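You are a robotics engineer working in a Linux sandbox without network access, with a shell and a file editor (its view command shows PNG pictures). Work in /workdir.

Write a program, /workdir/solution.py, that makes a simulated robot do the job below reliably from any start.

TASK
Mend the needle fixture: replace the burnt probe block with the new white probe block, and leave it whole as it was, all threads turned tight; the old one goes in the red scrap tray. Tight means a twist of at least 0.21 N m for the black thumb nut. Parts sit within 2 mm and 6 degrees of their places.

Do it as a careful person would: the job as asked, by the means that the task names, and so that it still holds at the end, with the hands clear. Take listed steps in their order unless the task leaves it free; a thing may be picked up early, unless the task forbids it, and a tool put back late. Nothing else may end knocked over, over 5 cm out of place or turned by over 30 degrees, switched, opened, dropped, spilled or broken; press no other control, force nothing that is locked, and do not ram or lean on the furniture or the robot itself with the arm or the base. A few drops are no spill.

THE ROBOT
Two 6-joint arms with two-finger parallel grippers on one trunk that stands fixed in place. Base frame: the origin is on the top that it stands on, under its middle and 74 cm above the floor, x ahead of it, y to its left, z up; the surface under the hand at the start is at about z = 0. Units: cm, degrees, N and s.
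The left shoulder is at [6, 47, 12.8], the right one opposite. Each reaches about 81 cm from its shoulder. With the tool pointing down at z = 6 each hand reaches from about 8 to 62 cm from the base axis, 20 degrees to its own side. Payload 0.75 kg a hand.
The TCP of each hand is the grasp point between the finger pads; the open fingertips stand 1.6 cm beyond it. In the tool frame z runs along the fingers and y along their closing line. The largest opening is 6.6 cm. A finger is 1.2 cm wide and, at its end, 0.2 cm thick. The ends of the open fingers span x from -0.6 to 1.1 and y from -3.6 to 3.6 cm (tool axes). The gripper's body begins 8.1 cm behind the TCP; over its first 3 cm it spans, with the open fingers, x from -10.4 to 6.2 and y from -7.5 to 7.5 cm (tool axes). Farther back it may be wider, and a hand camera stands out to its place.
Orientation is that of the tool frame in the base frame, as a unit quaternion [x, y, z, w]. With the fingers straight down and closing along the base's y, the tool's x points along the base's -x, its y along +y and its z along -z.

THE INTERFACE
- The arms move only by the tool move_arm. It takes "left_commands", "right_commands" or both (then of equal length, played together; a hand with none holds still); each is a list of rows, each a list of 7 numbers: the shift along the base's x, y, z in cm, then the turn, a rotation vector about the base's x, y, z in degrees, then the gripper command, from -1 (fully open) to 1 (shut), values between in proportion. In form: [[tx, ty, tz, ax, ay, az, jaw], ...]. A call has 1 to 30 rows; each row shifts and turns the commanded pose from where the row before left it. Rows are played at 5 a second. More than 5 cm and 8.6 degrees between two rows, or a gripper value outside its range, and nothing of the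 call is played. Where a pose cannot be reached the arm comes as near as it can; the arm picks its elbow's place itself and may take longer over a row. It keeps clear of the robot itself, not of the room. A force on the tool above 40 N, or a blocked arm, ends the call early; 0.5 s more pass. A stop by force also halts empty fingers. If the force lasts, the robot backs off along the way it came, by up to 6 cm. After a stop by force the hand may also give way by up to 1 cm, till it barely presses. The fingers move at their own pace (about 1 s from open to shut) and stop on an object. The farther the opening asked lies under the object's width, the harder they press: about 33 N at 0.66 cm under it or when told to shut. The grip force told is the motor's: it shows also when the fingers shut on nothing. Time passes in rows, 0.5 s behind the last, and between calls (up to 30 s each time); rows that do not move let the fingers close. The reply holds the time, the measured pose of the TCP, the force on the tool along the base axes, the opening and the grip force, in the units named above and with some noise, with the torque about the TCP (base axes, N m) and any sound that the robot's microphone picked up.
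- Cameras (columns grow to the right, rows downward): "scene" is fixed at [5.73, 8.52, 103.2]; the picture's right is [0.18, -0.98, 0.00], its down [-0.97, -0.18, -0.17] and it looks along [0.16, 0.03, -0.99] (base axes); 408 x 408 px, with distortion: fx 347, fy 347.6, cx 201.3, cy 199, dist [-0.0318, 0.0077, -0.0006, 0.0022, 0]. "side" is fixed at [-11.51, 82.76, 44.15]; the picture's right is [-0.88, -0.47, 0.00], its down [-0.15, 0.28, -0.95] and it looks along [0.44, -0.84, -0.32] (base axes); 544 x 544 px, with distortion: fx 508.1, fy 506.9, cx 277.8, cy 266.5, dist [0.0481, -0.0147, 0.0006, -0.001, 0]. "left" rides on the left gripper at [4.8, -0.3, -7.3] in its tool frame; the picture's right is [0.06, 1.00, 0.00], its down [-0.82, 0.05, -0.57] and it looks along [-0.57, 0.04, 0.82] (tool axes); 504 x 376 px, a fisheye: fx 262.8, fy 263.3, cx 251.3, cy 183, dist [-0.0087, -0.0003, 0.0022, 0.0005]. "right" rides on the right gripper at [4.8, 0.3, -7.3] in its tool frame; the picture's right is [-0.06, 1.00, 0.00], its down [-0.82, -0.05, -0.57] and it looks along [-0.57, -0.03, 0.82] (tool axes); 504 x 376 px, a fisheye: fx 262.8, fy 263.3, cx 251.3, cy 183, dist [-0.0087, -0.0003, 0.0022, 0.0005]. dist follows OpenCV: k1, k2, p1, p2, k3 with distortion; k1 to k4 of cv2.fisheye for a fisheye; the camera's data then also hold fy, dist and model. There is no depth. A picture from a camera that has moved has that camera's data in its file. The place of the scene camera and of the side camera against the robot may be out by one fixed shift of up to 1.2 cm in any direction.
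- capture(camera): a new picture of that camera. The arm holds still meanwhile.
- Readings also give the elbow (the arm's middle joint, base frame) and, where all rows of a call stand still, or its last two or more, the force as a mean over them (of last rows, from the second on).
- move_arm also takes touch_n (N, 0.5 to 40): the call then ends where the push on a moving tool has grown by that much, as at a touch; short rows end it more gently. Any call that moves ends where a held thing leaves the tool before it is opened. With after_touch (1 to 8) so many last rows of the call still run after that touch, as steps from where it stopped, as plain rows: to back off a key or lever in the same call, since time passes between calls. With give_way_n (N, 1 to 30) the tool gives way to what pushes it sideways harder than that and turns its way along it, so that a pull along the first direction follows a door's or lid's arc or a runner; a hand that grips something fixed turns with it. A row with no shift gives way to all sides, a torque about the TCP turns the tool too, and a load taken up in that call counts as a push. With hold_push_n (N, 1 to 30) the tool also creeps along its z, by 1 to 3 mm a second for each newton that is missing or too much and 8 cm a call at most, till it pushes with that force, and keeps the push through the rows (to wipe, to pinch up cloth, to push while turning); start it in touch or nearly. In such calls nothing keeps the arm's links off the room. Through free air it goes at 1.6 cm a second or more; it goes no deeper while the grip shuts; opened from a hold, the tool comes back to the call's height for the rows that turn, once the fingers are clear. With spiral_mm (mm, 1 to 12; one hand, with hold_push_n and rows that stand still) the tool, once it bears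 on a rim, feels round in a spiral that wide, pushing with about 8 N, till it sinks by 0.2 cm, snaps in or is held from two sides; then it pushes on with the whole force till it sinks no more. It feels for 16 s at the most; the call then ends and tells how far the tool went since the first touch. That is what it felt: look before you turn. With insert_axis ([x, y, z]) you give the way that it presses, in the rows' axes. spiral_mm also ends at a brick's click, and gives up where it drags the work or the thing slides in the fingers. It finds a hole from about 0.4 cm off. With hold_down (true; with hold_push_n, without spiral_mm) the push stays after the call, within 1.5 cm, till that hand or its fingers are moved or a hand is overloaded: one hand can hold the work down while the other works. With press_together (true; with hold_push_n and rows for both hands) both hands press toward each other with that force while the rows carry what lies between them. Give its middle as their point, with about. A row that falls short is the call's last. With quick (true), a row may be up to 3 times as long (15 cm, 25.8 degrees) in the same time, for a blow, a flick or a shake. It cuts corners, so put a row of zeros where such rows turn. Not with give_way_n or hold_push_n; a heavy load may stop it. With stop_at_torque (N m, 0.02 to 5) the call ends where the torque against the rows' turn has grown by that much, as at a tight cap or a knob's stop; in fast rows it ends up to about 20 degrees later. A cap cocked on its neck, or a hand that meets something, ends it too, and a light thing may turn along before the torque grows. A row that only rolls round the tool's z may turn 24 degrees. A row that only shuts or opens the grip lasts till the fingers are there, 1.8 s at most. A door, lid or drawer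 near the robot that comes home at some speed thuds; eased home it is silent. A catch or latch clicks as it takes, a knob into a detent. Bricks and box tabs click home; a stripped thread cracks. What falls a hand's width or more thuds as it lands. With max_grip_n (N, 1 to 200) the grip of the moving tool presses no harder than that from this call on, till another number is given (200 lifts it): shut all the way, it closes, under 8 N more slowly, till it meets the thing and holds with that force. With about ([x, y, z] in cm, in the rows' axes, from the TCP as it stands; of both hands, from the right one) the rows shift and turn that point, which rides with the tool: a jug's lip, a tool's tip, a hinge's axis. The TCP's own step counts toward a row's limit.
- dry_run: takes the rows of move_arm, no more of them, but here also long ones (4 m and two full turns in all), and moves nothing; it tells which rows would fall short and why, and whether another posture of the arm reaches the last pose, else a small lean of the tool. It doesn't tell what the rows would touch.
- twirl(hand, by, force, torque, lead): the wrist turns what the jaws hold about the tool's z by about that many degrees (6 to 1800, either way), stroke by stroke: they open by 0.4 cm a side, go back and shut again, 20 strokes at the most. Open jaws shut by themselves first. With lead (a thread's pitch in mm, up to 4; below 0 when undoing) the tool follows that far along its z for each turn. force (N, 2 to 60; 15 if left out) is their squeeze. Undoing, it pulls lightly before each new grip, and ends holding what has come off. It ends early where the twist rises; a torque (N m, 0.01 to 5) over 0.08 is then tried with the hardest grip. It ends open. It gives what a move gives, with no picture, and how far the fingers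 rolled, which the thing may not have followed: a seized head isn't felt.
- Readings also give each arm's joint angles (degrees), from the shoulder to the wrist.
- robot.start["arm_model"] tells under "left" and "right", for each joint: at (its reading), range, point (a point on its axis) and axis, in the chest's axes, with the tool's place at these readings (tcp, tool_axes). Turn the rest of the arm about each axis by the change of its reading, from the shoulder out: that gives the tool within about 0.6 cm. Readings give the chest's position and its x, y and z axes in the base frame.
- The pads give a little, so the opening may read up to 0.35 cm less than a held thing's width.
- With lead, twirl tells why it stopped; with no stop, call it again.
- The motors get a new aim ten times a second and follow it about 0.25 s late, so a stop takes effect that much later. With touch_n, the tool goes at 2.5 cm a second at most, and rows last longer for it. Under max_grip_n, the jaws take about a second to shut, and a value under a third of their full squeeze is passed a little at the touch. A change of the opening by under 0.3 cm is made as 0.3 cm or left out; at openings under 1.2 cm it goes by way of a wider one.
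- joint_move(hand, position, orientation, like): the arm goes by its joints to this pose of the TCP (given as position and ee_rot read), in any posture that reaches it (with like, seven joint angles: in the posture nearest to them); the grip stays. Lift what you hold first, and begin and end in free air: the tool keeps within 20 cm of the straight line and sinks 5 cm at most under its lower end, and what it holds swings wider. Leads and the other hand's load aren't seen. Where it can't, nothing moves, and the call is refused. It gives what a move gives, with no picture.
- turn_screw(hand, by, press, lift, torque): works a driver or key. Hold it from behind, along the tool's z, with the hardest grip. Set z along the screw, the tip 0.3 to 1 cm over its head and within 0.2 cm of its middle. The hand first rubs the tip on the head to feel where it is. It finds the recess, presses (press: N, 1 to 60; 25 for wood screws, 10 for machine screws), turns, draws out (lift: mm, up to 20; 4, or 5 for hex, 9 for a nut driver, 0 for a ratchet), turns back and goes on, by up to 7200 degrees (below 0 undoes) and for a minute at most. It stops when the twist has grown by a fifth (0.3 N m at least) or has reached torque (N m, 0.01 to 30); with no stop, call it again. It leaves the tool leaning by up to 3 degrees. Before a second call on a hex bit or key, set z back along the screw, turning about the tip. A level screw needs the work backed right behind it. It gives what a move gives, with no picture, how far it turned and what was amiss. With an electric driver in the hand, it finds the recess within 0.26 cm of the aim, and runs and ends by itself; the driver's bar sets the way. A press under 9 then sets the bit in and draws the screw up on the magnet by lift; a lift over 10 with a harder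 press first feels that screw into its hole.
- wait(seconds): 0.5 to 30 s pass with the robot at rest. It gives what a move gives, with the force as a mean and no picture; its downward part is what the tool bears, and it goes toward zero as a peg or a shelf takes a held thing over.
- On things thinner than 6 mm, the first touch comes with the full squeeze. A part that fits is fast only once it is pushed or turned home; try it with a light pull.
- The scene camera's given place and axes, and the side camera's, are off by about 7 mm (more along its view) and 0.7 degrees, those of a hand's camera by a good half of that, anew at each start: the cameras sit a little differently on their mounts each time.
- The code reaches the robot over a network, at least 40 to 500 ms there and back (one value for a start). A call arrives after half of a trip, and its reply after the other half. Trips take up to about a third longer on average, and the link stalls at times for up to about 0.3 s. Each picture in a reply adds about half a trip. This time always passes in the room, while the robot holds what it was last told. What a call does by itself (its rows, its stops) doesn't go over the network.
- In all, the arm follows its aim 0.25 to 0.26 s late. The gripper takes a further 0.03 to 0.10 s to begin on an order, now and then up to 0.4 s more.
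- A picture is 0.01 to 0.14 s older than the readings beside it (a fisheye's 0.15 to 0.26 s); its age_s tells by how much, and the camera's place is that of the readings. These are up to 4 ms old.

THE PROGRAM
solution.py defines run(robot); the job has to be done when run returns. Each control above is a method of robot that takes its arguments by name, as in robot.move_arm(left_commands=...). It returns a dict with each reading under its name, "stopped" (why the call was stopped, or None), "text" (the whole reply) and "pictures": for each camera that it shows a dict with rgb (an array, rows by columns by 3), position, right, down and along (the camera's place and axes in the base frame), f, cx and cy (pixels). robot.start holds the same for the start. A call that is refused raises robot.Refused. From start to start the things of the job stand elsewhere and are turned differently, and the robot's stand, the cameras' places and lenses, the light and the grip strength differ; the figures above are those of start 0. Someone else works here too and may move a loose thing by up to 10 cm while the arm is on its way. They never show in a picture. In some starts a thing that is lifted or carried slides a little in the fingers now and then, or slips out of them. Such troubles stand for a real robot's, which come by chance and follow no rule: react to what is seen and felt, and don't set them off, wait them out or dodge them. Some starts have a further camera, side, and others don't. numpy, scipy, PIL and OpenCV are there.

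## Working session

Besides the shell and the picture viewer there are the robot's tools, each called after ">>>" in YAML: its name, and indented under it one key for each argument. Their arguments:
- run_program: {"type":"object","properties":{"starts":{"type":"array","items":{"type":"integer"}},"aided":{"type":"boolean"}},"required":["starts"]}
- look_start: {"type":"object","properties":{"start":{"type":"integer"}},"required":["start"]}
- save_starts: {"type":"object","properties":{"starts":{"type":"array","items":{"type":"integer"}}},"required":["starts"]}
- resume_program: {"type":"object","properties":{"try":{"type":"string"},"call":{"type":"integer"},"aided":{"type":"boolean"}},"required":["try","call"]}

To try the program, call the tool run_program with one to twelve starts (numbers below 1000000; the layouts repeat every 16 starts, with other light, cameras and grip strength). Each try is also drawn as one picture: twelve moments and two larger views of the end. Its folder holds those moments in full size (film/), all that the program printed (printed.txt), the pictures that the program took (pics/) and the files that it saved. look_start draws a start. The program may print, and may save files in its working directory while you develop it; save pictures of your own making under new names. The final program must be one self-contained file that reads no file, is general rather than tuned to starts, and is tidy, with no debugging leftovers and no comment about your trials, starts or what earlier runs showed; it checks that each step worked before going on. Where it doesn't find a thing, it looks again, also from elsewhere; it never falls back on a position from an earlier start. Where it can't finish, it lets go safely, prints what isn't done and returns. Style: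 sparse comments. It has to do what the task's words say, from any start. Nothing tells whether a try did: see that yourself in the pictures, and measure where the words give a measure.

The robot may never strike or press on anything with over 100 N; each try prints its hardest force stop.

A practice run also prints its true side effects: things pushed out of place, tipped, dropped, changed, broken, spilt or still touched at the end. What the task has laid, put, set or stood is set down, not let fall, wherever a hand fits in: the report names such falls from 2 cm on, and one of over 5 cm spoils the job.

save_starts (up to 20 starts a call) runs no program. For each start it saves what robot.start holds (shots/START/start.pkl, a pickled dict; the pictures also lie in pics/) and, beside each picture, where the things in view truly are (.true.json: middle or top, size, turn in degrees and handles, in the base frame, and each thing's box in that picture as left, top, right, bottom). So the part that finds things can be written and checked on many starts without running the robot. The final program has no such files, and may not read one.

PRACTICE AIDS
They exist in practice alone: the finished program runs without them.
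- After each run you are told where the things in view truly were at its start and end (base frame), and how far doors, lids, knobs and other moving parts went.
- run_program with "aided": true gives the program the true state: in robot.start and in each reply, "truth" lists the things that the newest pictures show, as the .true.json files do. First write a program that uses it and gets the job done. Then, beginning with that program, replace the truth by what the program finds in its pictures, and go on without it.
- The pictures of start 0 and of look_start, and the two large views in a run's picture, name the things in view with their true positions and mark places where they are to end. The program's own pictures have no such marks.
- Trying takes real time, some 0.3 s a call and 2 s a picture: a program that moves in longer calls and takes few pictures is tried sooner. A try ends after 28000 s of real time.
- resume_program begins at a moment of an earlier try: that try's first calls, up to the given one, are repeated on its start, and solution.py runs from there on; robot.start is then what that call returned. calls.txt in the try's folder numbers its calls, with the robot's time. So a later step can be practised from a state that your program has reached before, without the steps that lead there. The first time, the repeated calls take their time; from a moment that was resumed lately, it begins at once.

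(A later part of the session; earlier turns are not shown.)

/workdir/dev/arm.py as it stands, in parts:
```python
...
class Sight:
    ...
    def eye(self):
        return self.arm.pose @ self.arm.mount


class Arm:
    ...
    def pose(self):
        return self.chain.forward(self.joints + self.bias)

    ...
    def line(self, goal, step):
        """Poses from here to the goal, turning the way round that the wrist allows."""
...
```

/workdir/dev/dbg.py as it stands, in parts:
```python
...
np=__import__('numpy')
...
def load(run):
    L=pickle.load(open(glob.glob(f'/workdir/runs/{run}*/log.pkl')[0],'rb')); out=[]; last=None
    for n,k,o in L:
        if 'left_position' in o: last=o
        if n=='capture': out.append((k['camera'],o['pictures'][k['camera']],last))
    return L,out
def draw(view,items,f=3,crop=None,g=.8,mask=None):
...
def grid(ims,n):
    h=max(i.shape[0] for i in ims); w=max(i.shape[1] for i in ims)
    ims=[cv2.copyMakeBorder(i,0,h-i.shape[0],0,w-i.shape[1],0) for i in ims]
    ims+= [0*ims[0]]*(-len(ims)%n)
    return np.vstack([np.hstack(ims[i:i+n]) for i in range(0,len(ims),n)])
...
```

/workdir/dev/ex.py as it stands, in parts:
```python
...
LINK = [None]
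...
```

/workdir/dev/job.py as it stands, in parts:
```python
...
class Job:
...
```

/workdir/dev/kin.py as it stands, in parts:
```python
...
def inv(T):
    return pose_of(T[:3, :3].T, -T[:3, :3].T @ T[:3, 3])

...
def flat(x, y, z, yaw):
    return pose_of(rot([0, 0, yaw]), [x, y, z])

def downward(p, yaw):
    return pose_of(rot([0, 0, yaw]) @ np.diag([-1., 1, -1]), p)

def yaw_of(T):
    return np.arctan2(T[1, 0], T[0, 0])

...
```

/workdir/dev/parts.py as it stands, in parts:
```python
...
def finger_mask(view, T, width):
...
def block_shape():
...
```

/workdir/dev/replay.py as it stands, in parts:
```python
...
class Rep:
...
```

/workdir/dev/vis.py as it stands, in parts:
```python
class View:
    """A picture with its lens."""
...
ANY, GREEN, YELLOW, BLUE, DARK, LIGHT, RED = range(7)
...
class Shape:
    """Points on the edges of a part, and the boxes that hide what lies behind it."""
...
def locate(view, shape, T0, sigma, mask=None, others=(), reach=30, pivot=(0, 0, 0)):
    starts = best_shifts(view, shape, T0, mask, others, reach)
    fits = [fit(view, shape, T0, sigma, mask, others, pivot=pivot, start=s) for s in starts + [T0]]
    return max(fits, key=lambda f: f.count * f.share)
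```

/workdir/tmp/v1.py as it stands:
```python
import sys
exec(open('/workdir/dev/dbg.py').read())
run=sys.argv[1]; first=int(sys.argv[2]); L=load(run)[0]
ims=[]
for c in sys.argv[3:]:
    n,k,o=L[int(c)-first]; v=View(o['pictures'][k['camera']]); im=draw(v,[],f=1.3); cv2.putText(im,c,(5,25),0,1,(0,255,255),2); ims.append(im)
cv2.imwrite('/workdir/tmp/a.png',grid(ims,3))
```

```bash
cd /workdir; sed -n 80,100p runs/020_start0/printed.txt | cut -c1-200; sed -n 127,150p runs/020_start0/printed.txt | cut -c1-160; echo; sed -n 133,178p runs/020_start3/printed.txt | cut -c1-160; sed -n 198,211p runs/020_start3/printed.txt | cut -c1-160
```

```text
[102 208] seated 64 0.94 [-0.05  0.01  0.55  0.   -0.    0.  ]
[105 212] centre [-0.03  0.05 -0.15  0.25  0.1  -0.16] [0.2  0.89 0.4  0.08 0.17 0.12]
[106 216] turned False [ 0.7 -4.2  0.2] 0.00 2.81 159.40
[109 221] see 149 1.00 [ 0.01 -0.03  0.01  0.16  0.03 -0.  ] [ 28.14  20.28  -0.03 -91.9    0.15] [0.02 0.01 0.03]
[109 221] seated 63 0.93 [-0.04  0.02  0.65  0.   -0.    0.  ]
[111 224] centre [ 0.1   0.04  0.06  0.04 -0.19 -0.16] [0.2  0.91 0.43 0.08 0.22 0.12]
[112 228] turned False [-1.8 -1.1  7.1] 0.02 2.87 159.81
[115 233] see 144 0.95 [ 0.01 -0.02  0.    0.12  0.03 -0.  ] [ 28.11  19.92  -0.02 -91.38   0.11] [0.02 0.01 0.03]
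[115 233] seated 19 0.28 [ 0.03 -0.    0.54 -0.    0.   -0.  ]
the nut is not to be seen on its stud
[115 233] SNAG the nut is not to be seen on its stud
      truth needl[28.1, 20.5, 3.5]-90/0 white[20.7, 0.4, 2.1]-17/0 green[27.7, 20.5, 4.3]-90/0 black[12.0, 23.3, 0.8]-32/0 black[27.8, 11.7, 7.2]-15/0 burnt[27.7, 20.5, 3.9]-90/0
[120 237] see 173 0.98 [ 0.07 -0.41 -0.04  0.12  0.01 -1.67] [ 27.78  20.32   0.02 -89.71   0.12] [0.02 0.01 0.03]
[122 239] see 156 1.00 [ 0.03 -0.19  0.02  0.11  0.04 -0.82] [ 27.81  20.33  -0.04 -89.72   0.11] [0.02 0.01 0.03]
[123 239] see 156 1.00 [ 0.03 -0.15 -0.03  0.1   0.03 -0.51] [ 27.8   20.36   0.01 -89.75   0.1 ] [0.02 0.01 0.03]
[123 239] seated 65 0.96 [-0.06  0.05  0.75  0.   -0.    0.  ]
[124 241] centre [ 0.05  0.01  0.23 -0.   -0.12  0.36] [0.2  0.9  0.43 0.08 0.24 0.14]
[125 245] turned False [-1.6 -2.2 11.5] 0.02 2.84 159.36
[128 250] see 146 0.97 [ 0.01 -0.02 -0.01  0.09  0.04 -0.  ] [ 27.88  20.38  -0.01 -90.01   0.1 ] [0.02 0.01 0.03]
[128 250] seated 64 0.94 [-0.02  0.04  0.74  0.   -0.    0.  ]
[129 252] centre [-0.03 -0.06  0.04 -0.11  0.01  0.22] [0.2  0.94 0.42 0.08 0.24 0.14]
MARK 5 call 169
[169 313] ===== scrap the burnt block
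[172 318] see 221 0.95 [ 0.05  0.04  0.   -0.17  0.23  0.  ] [ 27.73  20.45  -0.   -89.77   0.28] [0.02 0.01 0.02]
[174 321] see 200 0.98 [-0.01 -0.04  0.02 -0.06  0.24 -0.07] [ 27.72  20.46  -0.02 -89.7    0.24] [0.01 0.01 0.01]
[176 322] see 196 1.00 [-0.03 -0.04  0.01  0.01  0.21 -0.06] [ 27.74  20.47  -0.01 -89.67   0.2 ] [0.01 0.01 0.01]
[179 326] lift 0.83 [ 0.   1.4 -4.5]
[180 328] lift 1.85 [ 0.3 -0.7 -3.2]
[181 329] lift 2.57 [-0.5 -0.2 -3. ]
[182 329] held 79 0.96 [-0.02 -0.01  0.13 -0.   -0.    0.03]
[182 329] spot burnt block 2.99 [ 16.    -7.     0.   -89.88   0.  ]
[184 334] held 66 0.89 [-0.04 -0.01  0.11  0.   -0.    0.05]
[186 337] sink 0 -0.21 [ 0.05  0.02 -0.06 -0.13  0.12  0.22] [ 0.4 -2.1  2.3]
[189 339] loose burnt block 0 100 0.85 [ 16.04  -6.96  -0.35 -89.9    0.45]
[193 350] loose burnt block 0 106 0.91 [ 15.53  -7.    -0.35 -91.18   0.69]
[197 355] loose burnt block 0 106 0.92 [ 15.47  -6.99  -0.3  -91.23   0.89]
[201 359] loose burnt block 0 94 0.83 [ 15.46  -7.06  -0.09 -91.1    1.29]
[204 362] held 65 0.81 [ 0.1  -0.02 -0.01  0.    0.    0.04]
[206 365] held 78 0.99 [ 0.01  0.   -0.39  0.    0.    0.08]
[206 365] tray [ 19.41 -24.85   0.    42.     0.  ] 0.53
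[208 367] held 71 0.94 [ 0.    0.   -0.39  0.    0.01  0.11]
[208 367] tray [ 21.66 -22.85   0.    42.     0.  ] 0.44
[210 370] sink 0 0.92 [-0.05 -0.14  0.73 -0.23 -0.07 -0.01] [0.7 0.5 0.9]
[211 372] sink 0 0.00 [-0.03 -0.06  0.15  0.05 -0.05 -0.1 ] [-1.4 -2.9 24.1]
MARK 6 call 213

MARK 5 call 183
[183 326] ===== scrap the burnt block
[186 331] see 218 0.97 [ 0.02  0.03 -0.06 -0.12  0.07  0.  ] [ 28.86   7.7    0.05 -97.57   0.13] [0.02 0.01 0.02]
[188 333] see 194 0.99 [ 0.06 -0.03  0.01 -0.08  0.09  0.09] [ 28.79   7.71  -0.01 -97.65   0.11] [0.01 0.01 0.01]
[190 334] see 186 0.97 [ 0.07  0.01  0.08 -0.01  0.05  0.01] [ 28.72   7.7   -0.07 -97.61   0.05] [0.01 0.01 0.01]
[195 341] lift 0.74 [ 0.  -0.4 -3.6]
[196 342] lift 1.74 [-0.6  0.8 -2.4]
[197 344] lift 2.63 [ 1.4 -0.5 -3.5]
[198 344] held 70 0.90 [-0.09 -0.01 -0.03  0.   -0.    0.02]
[198 344] spot burnt block 3.94 [ 15.     1.     0.   -97.57   0.  ]
[200 347] tipped 0.76 1.00
[200 347] held 81 1.00 [-0.15 -0.02 -0.05 -0.   -1.36  0.27]
[202 350] sink 0 0.33 [ 0.02 -0.12  0.38 -0.18  0.01 -0.12] [-0.2 -0.9  1.1]
[203 352] sink 0 -0.40 [ 0.04 -0.17  0.   -0.34  0.05 -0.16] [ 0.1 -0.6 16.5]
[206 354] loose burnt block 0 114 0.98 [ 15.06   0.87  -0.02 -96.93   0.36]
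[210 366] loose burnt block 0 77 0.67 [ 16.27   0.8    0.13 -99.84   0.48]
[210 366] loose burnt block 0.93 105 0.90 [ 16.92   1.23  -0.21 -99.     0.67]
[213 369] loose burnt block 0 108 0.93 [ 16.86   1.31  -0.12 -97.95   0.42]
[216 372] loose burnt block 0 103 0.93 [ 16.85   1.26  -0.02 -98.21   0.74]
[219 375] held 68 0.87 [ 0.11  0.   -0.04  0.    0.    0.04]
[221 380] held 77 0.99 [ 0.08  0.01 -0.13  0.    0.    0.05]
[221 380] tray [  5.02 -11.     0.   108.     0.  ] 0.60
[223 382] tipped 0.77 0.85
[223 382] held 57 0.77 [ 0.07  0.02 -0.08  0.    0.01  0.03]
[223 382] tray [  3.77 -11.25   0.   174.     0.  ] 0.50
[225 385] held 73 0.91 [ 0.09  0.01 -0.09  0.    0.01  0.03]
[225 385] tray [  6.27 -12.     0.   102.     0.  ] 0.51
[227 387] tipped 0.79 0.86
[227 387] held 62 0.79 [ 0.07  0.02 -0.14  0.01  0.01  0.09]
[227 387] tray [  4.02 -11.25   0.   174.     0.  ] 0.45
the hand did not come to rest over the tray
[227 387] SNAG the hand did not come to rest over the tray
      truth needl[30.1, 7.6, 3.5]-97/0 white[15.3, -8.5, 2.1]-50/0 green[16.1, 16.7, 1.3]-97/0 black[25.8, 30.0, 0.8]-81/0 black[26.1, -15.4, 0.8]-139/0 burnt[6
[231 391] held 77 0.99 [ 0.06  0.01 -0.15  0.01  0.02  0.08]
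[231 391] tray [  5.77 -12.     0.    96.     0.  ] 0.55
[233 393] held 64 0.83 [ 0.06  0.02 -0.1   0.01  0.02  0.07]
[233 393] tray [  3.77 -11.25   0.   174.     0.  ] 0.48
[235 394] held 69 0.87 [ 0.09  0.01 -0.05  0.01  0.02  0.05]
[235 394] tray [  6.27 -11.75   0.   102.     0.  ] 0.50
[237 397] held 65 0.82 [ 0.06  0.03 -0.15  0.01  0.03  0.11]
[237 397] tray [  3.77 -11.5    0.     0.     0.  ] 0.44
the hand did not come to rest over the tray
[237 397] SNAG the hand did not come to rest over the tray
      truth needl[30.1, 7.6, 3.5]-97/0 white[15.3, -8.5, 2.1]-50/0 green[16.1, 16.7, 1.3]-97/0 black[25.8, 30.0, 0.8]-81/0 black[26.1, -15.4, 0.8]-139/0 burnt[6
[241 400] held 76 0.97 [ 0.06  0.01 -0.15  0.01  0.03  0.12]
[241 400] tray [  6.27 -11.5    0.   102.     0.  ] 0.57
[257 416] SNAG the hand did not come to rest over the tray
      truth needl[30.1, 7.6, 3.5]-97/0 white[15.3, -8.5, 2.1]-50/0 green[16.1, 16.7, 1.3]-97/0 black[25.8, 30.0, 0.8]-81/0 black[26.1, -15.4, 0.8]-139/0 burnt[6
[261 421] held 64 0.86 [ 0.09  0.01 -0.13  0.39  1.11  0.04]
[261 421] tray [  6.02 -12.25   0.    96.     0.  ] 0.54
[263 422] held 66 0.85 [ 0.08  0.01 -0.13  0.39  1.11 -0.  ]
[263 422] tray [  4.02 -11.25   0.   174.     0.  ] 0.47
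[265 424] held 68 0.87 [ 0.11  0.   -0.06  0.39  1.11 -0.04]
[265 424] tray [  6.52 -11.75   0.   108.     0.  ] 0.49
[267 427] held 69 0.87 [ 0.09  0.01 -0.11  0.39  1.11 -0.07]
[267 427] tray [  3.77 -11.5    0.     0.     0.  ] 0.44
[269 430] sink 0 1.13 [-0.07 -0.06  1.27 -0.17  0.24  0.24] [-0.1  0.9  1.5]
[270 432] sink 0 0.27 [ 0.01 -0.07  0.39 -0.19  0.17 -0.11] [0.2 0.1 4.9]
[271 433] sink 0 0.00 [-0.    0.03  0.37  0.15  0.1  -0.47] [-0.1 -0.5 11. ]
MARK 6 call 273
```

```bash
cd /workdir; sed -n 95,132p runs/020_start5/printed.txt | cut -c1-130 | grep seated;  sed -n 126,151p runs/020_start6/printed.txt | cut -c1-160; for s in 0 1 3 4 5 6; do echo $s; awk '/MARK 2/,/MARK 4/' runs/020_start$s/printed.txt | grep "seated\|MARK" | sed 's/[][]/ /g' | awk '{printf "%s ", ($1=="MARK")?"|":$8}'; echo; done
```

```text
[139 304] seated 58 0.85 [ 0.06  0.    0.62 -0.    0.   -0.  ]
[146 319] seated 62 0.91 [ 0.03  0.04  0.59 -0.    0.    0.  ]
[152 332] seated 60 0.88 [ 0.1  -0.01  0.6  -0.    0.    0.  ]
[157 345] seated 59 0.87 [ 0.05 -0.01  0.6   0.    0.   -0.  ]
[163 358] seated 59 0.87 [ 0.03  0.04  0.59 -0.    0.   -0.  ]
[169 372] seated 61 0.90 [ 0.1   0.01  0.61  0.    0.   -0.  ]
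[175 386] seated 57 0.84 [ 0.07 -0.01  0.61 -0.    0.   -0.  ]
MARK 5 call 170
[170 347] ===== scrap the burnt block
[173 353] see 211 0.92 [ 0.07  0.06  0.02 -0.28  0.33  0.  ] [  22.69   13.68   -0.02 -104.06    0.41] [0.02 0.01 0.02]
[175 355] see 201 0.98 [-0.02  0.05  0.   -0.21  0.3  -0.03] [  22.68   13.6    -0.   -104.02    0.35] [0.01 0.01 0.01]
[177 357] see 183 0.94 [-0.01  0.02 -0.03 -0.2   0.29  0.02] [  22.67   13.59    0.03 -104.06    0.35] [0.01 0.01 0.01]
[180 362] lift 0.92 [ 0.4 -1.5 -3.2]
[181 363] lift 1.78 [ 0.4  0.1 -3.3]
[182 365] lift 2.74 [ 0.3 -0.6 -3.3]
[183 365] held 68 0.86 [-0.09 -0.02  0.16 -0.   -0.   -0.01]
[183 365] spot burnt block 13.58 [  29.     -4.      0.   -179.67    0.  ]
[185 370] held 77 0.96 [-0.07 -0.01  0.16 -0.   -0.    0.  ]
[187 373] sink 0 0.36 [ 0.08 -0.12  0.55 -0.06 -0.31 -0.25] [ 2.5 -7.4 -0.5]
[188 375] sink 0 -0.40 [ 0.05 -0.11 -0.11 -0.18 -0.31 -0.24] [ 1.8 -2.4 13.9]
[191 379] loose burnt block 0 107 0.93 [  29.08   -4.18   -0.25 -179.34    1.07]
[195 391] loose burnt block 0 60 0.61 [  28.15   -4.15   -0.26 -177.17    0.13]
[195 391] loose burnt block 0.97 91 0.92 [  27.71   -4.16   -0.23 -177.44    0.57]
[197 393] loose burnt block 0 108 0.93 [  27.73   -4.12   -0.2  -177.49    0.31]
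[199 395] loose burnt block 0 103 0.89 [  27.71   -4.13   -0.08 -177.38    0.47]
[202 399] held 64 0.88 [ 0.14 -0.02 -0.09  0.    0.    0.04]
[204 402] held 77 0.99 [ 0.09 -0.01 -0.12  0.    0.    0.08]
[204 402] tray [  9.4  -13.68   0.    96.     0.  ] 0.71
[206 405] held 79 1.00 [ 0.09 -0.01 -0.11  0.01  0.    0.16]
[206 405] tray [  9.4  -13.68   0.    96.     0.  ] 0.55
[208 409] sink 0 1.00 [-0.05 -0.03  0.96 -0.15  0.19 -0.04] [ 0.5 -0.2  2.3]
[209 410] sink 0 0.00 [-0.02 -0.04  0.26 -0.03  0.07 -0.05] [-0.4 -1.  16.9]
MARK 6 call 211
0
| 0.05 0.13 0.23 0.33 0.44 0.54 0.65 0.74 | 0.05 0.11 0.25 0.33 0.43 0.55 0.65 0.54 0.75 0.74 | 
1
| 0.06 0.17 0.26 0.34 0.46 0.58 0.69 0.76 | -0.03 0.07 0.2 0.31 0.4 0.53 0.62 0.73 | 
3
| 0.07 0.16 0.28 0.35 0.51 0.58 0.71 0.79 | -0.12 -0.01 0.11 0.21 0.36 0.42 0.52 0.62 0.63 | 
4
| 0.09 0.14 0.3 0.38 0.48 0.61 0.71 | -0.17 -0.05 0.06 0.16 0.27 0.38 0.52 0.58 0.58 0.6 0.55 0.57 0.61 0.6 0.57 0.6 0.6 0.59 0.61 0.58 0.57 0.59 0.6 0.6 0.57 0.59 0.56 0.59 0.6 0.58 0.57 0.57 0.59 0.59 0.6 0.62 0.6 0.61 0.61 0.57 0.6 0.61 0.6 0.6 0.6 0.59 0.59 0.6 0.58 0.61 | 
5
| 0.04 0.13 0.22 0.34 0.42 0.56 0.63 0.72 | -0.15 -0.03 0.09 0.2 0.3 0.4 0.53 0.62 0.59 0.6 0.6 0.59 0.61 0.61 | 
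6
| 0.06 0.16 0.26 0.36 0.45 0.54 0.68 0.76 | 0.05 0.14 0.23 0.35 0.45 0.55 0.65 0.79 | 
```

```bash
cd /workdir; python3 tmp/v1.py 020_start3 0 221 223 225 && cp tmp/a.png tmp/b.png; python3 tmp/v1.py 020_start0 0 206 208 115; python3 -c "
import cv2,numpy as np
cv2.imwrite('/workdir/tmp/a.png',np.vstack([cv2.imread('/workdir/tmp/b.png'),cv2.imread('/workdir/tmp/a.png')]))"; python3 - <<'E'
import json
for s in (0,3):
    print([t for t in json.load(open(f'/workdir/shots/{s}/pics/000_scene.true.json')) if 'tray' in t['name']] if isinstance(json.load(open(f'/workdir/shots/{s}/pics/000_scene.true.json')),list) else json.load(open(f'/workdir/shots/{s}/pics/000_scene.true.json')).keys())
E
```

```text
dict_keys(['time_s', 'things'])
dict_keys(['time_s', 'things'])
```

View /workdir/tmp/a.png

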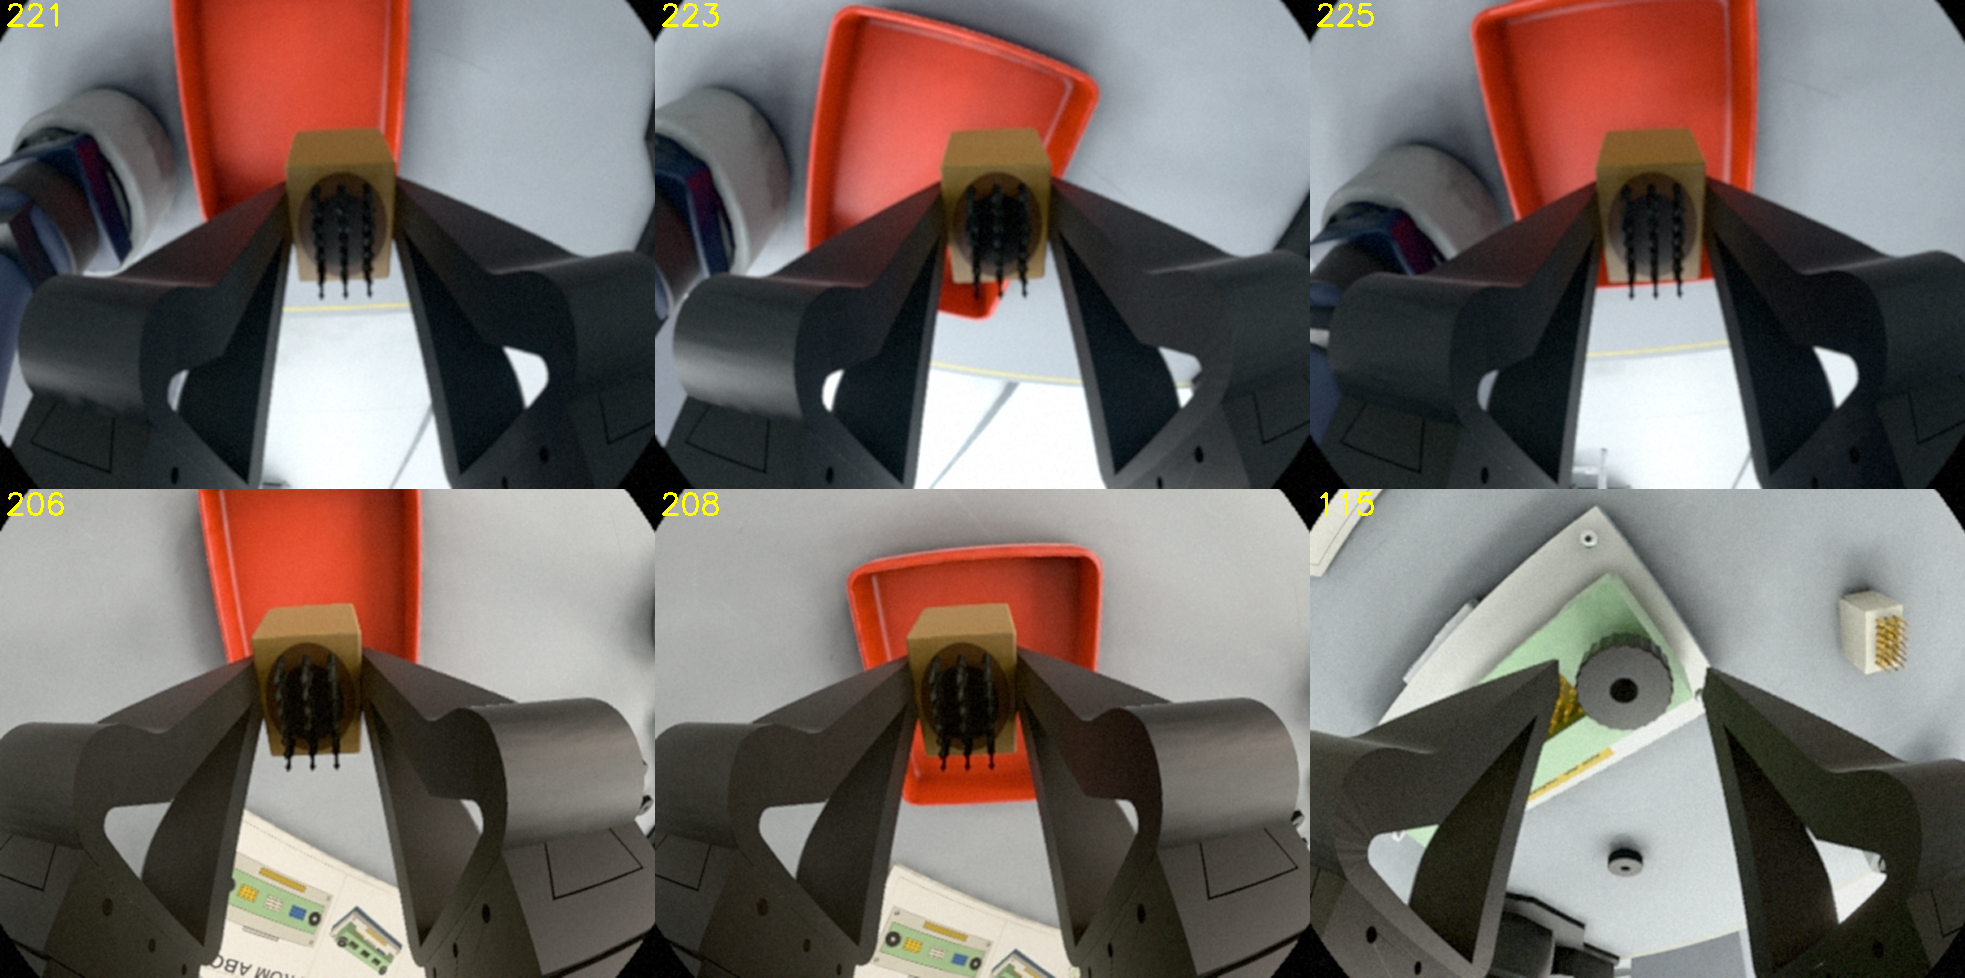

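```bash
cd /workdir; cat > tmp/t1.py <<'E'
import sys
exec(open('/workdir/dev/replay.py').read())
def tray_shape(D=dict(a=6.5,b=5,h=2.8,c=6.3,d=4.8)):
    s = Shape()
    for n, t, h, w, h0 in ((X, Y, D['a'], D['b'], D['c']), (Y, X, D['b'], D['a'], D['d'])):
        for k in (-1, 1):
            s.line(k*h*n - w*t + D['h']*Z, k*h*n + w*t + D['h']*Z, -k*n, Z, RED, hidden=k*n - 0.07*Z, trim=1)
            s.line(k*h0*n - w*t, k*h0*n + w*t, Z, k*n - 0.07*Z, RED, trim=1.2)
    return s
obs=[]; ims=[]
for run,calls in (('020_start3',[221,223,225,227]),('020_start0',[206,208]),('020_start6',[204,206])):
    L=load(run)[0]; r=Rep(L); LINK[0]=r; job=Job(r)
    tr=[t for t in L[0][2]['truth'] if 'tray' in t['name']][0]; print(tr)
    for c in calls:
        cam=L[c][1]['camera']; arm=[a for a in job.arms if a.hand==cam][0]; r.last=L[c-1][2]
        v=View(L[c][2]['pictures'][cam]); m=finger_mask(v,inv(arm.mount),arm.width); eye=arm.pose@arm.mount
        T=flat(*tr['centre'][:2],0,np.radians(tr['yaw']))
        oth=[(block_shape(),inv(arm.mount)@inv(downward([0,0,3.3],0)))]
        f=locate(v,tray_shape(),inv(eye)@T,[2,2,1,.05,.05,.2],m,oth,40)
        print(c,f.count,round(f.share,2),(eye@f.pose)[:3,3],np.degrees(yaw_of(eye@f.pose)),f.spread)
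        obs.append(dict(v=v,m=m,f=f,others=oth)); ims.append(draw(v,[(tray_shape(),f.pose,m,oth)],f=1.2))
cv2.imwrite('tmp/a.png',grid(ims,3))
E
python3 tmp/t1.py
```

```text
[0 0] calibrate 187 0.96
[0 0] calibrate 189 0.97
{'name': 'red scrap tray', 'top': [3.0, -12.2, 0.4], 'size': [12.0, 9.0], 'yaw': -2.0}Traceback (most recent call last):
  File "/workdir/tmp/t1.py", line 17, in <module>
    T=flat(*tr['centre'][:2],0,np.radians(tr['yaw']))
            ~~^^^^^^^^^^
KeyError: 'centre'
```

View /workdir/tmp/a.png

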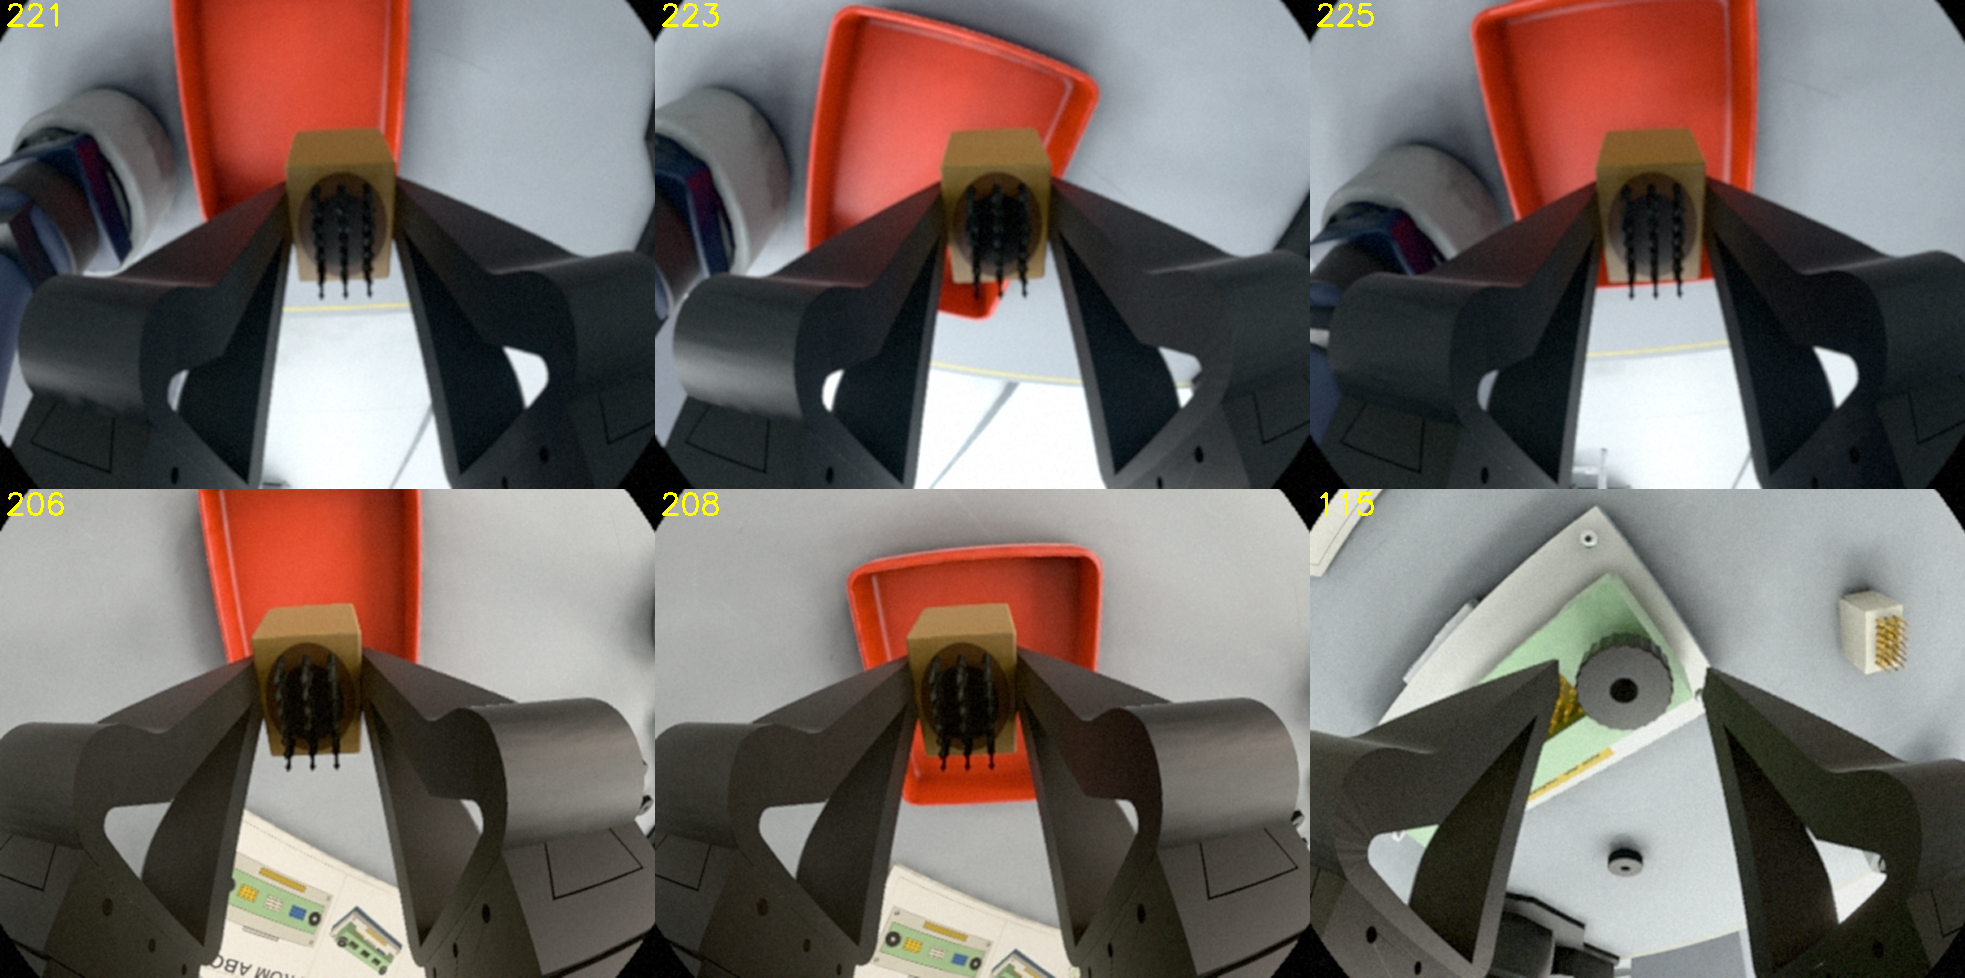

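```bash
cd /workdir; sed -i "s/tr=\[t for t in L\[0\]\[2\]\['truth'\] if 'tray' in t\['name'\]\]\[0\]/tr=[t for t in L[0][2]['truth'] if 'tray' in t['name'] and 'centre' in t][0]/" tmp/t1.py; python3 tmp/t1.py 2>&1 | grep -v calibrate
```

```text
{'name': 'red scrap tray', 'centre': [3.0, -12.2, 1.4], 'size': [13.0, 10.0, 2.8], 'yaw': -2.0, 'tilt': 0, 'foot_top_z': [0.0, 2.8]}
221 58 0.82 [  3.   -12.17   0.06] -1.1483470169387766 [2.   0.06 0.08 0.05 0.01 0.01]
223 89 0.98 [  4.76 -12.34  -0.15] -0.8358580215977734 [0.02 0.02 0.03 0.02 0.01 0.  ]
225 62 0.97 [  4.81 -12.26   0.09] -0.9405015248839667 [0.06 0.02 0.03 0.02 0.01 0.  ]
227 78 0.96 [  4.73 -12.42  -0.25] -0.743332595091005 [0.01 0.02 0.02 0.01 0.01 0.  ]
{'name': 'red scrap tray', 'centre': [21.9, -22.4, 1.4], 'size': [13.0, 10.0, 2.8], 'yaw': -136.0, 'tilt': 0, 'foot_top_z': [0.0, 2.8]}
206 64 1.0 [ 21.27 -21.75   0.01] -138.90346866772717 [2.   0.06 0.03 0.05 0.01 0.  ]
208 78 0.89 [ 21.31 -22.07   0.12] -138.9806079532139 [0.01 0.03 0.02 0.01 0.   0.  ]
{'name': 'red scrap tray', 'centre': [10.0, -13.9, 1.4], 'size': [13.0, 10.0, 2.8], 'yaw': 94.0, 'tilt': 0, 'foot_top_z': [0.0, 2.8]}
204 74 1.0 [  9.66 -13.02  -0.16] 96.79656271668127 [0.01 0.05 0.02 0.01 0.05 0.  ]
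206 89 0.98 [  9.56 -13.03  -0.16] 96.9312437833714 [0.04 0.03 0.02 0.01 0.05 0.  ]
```

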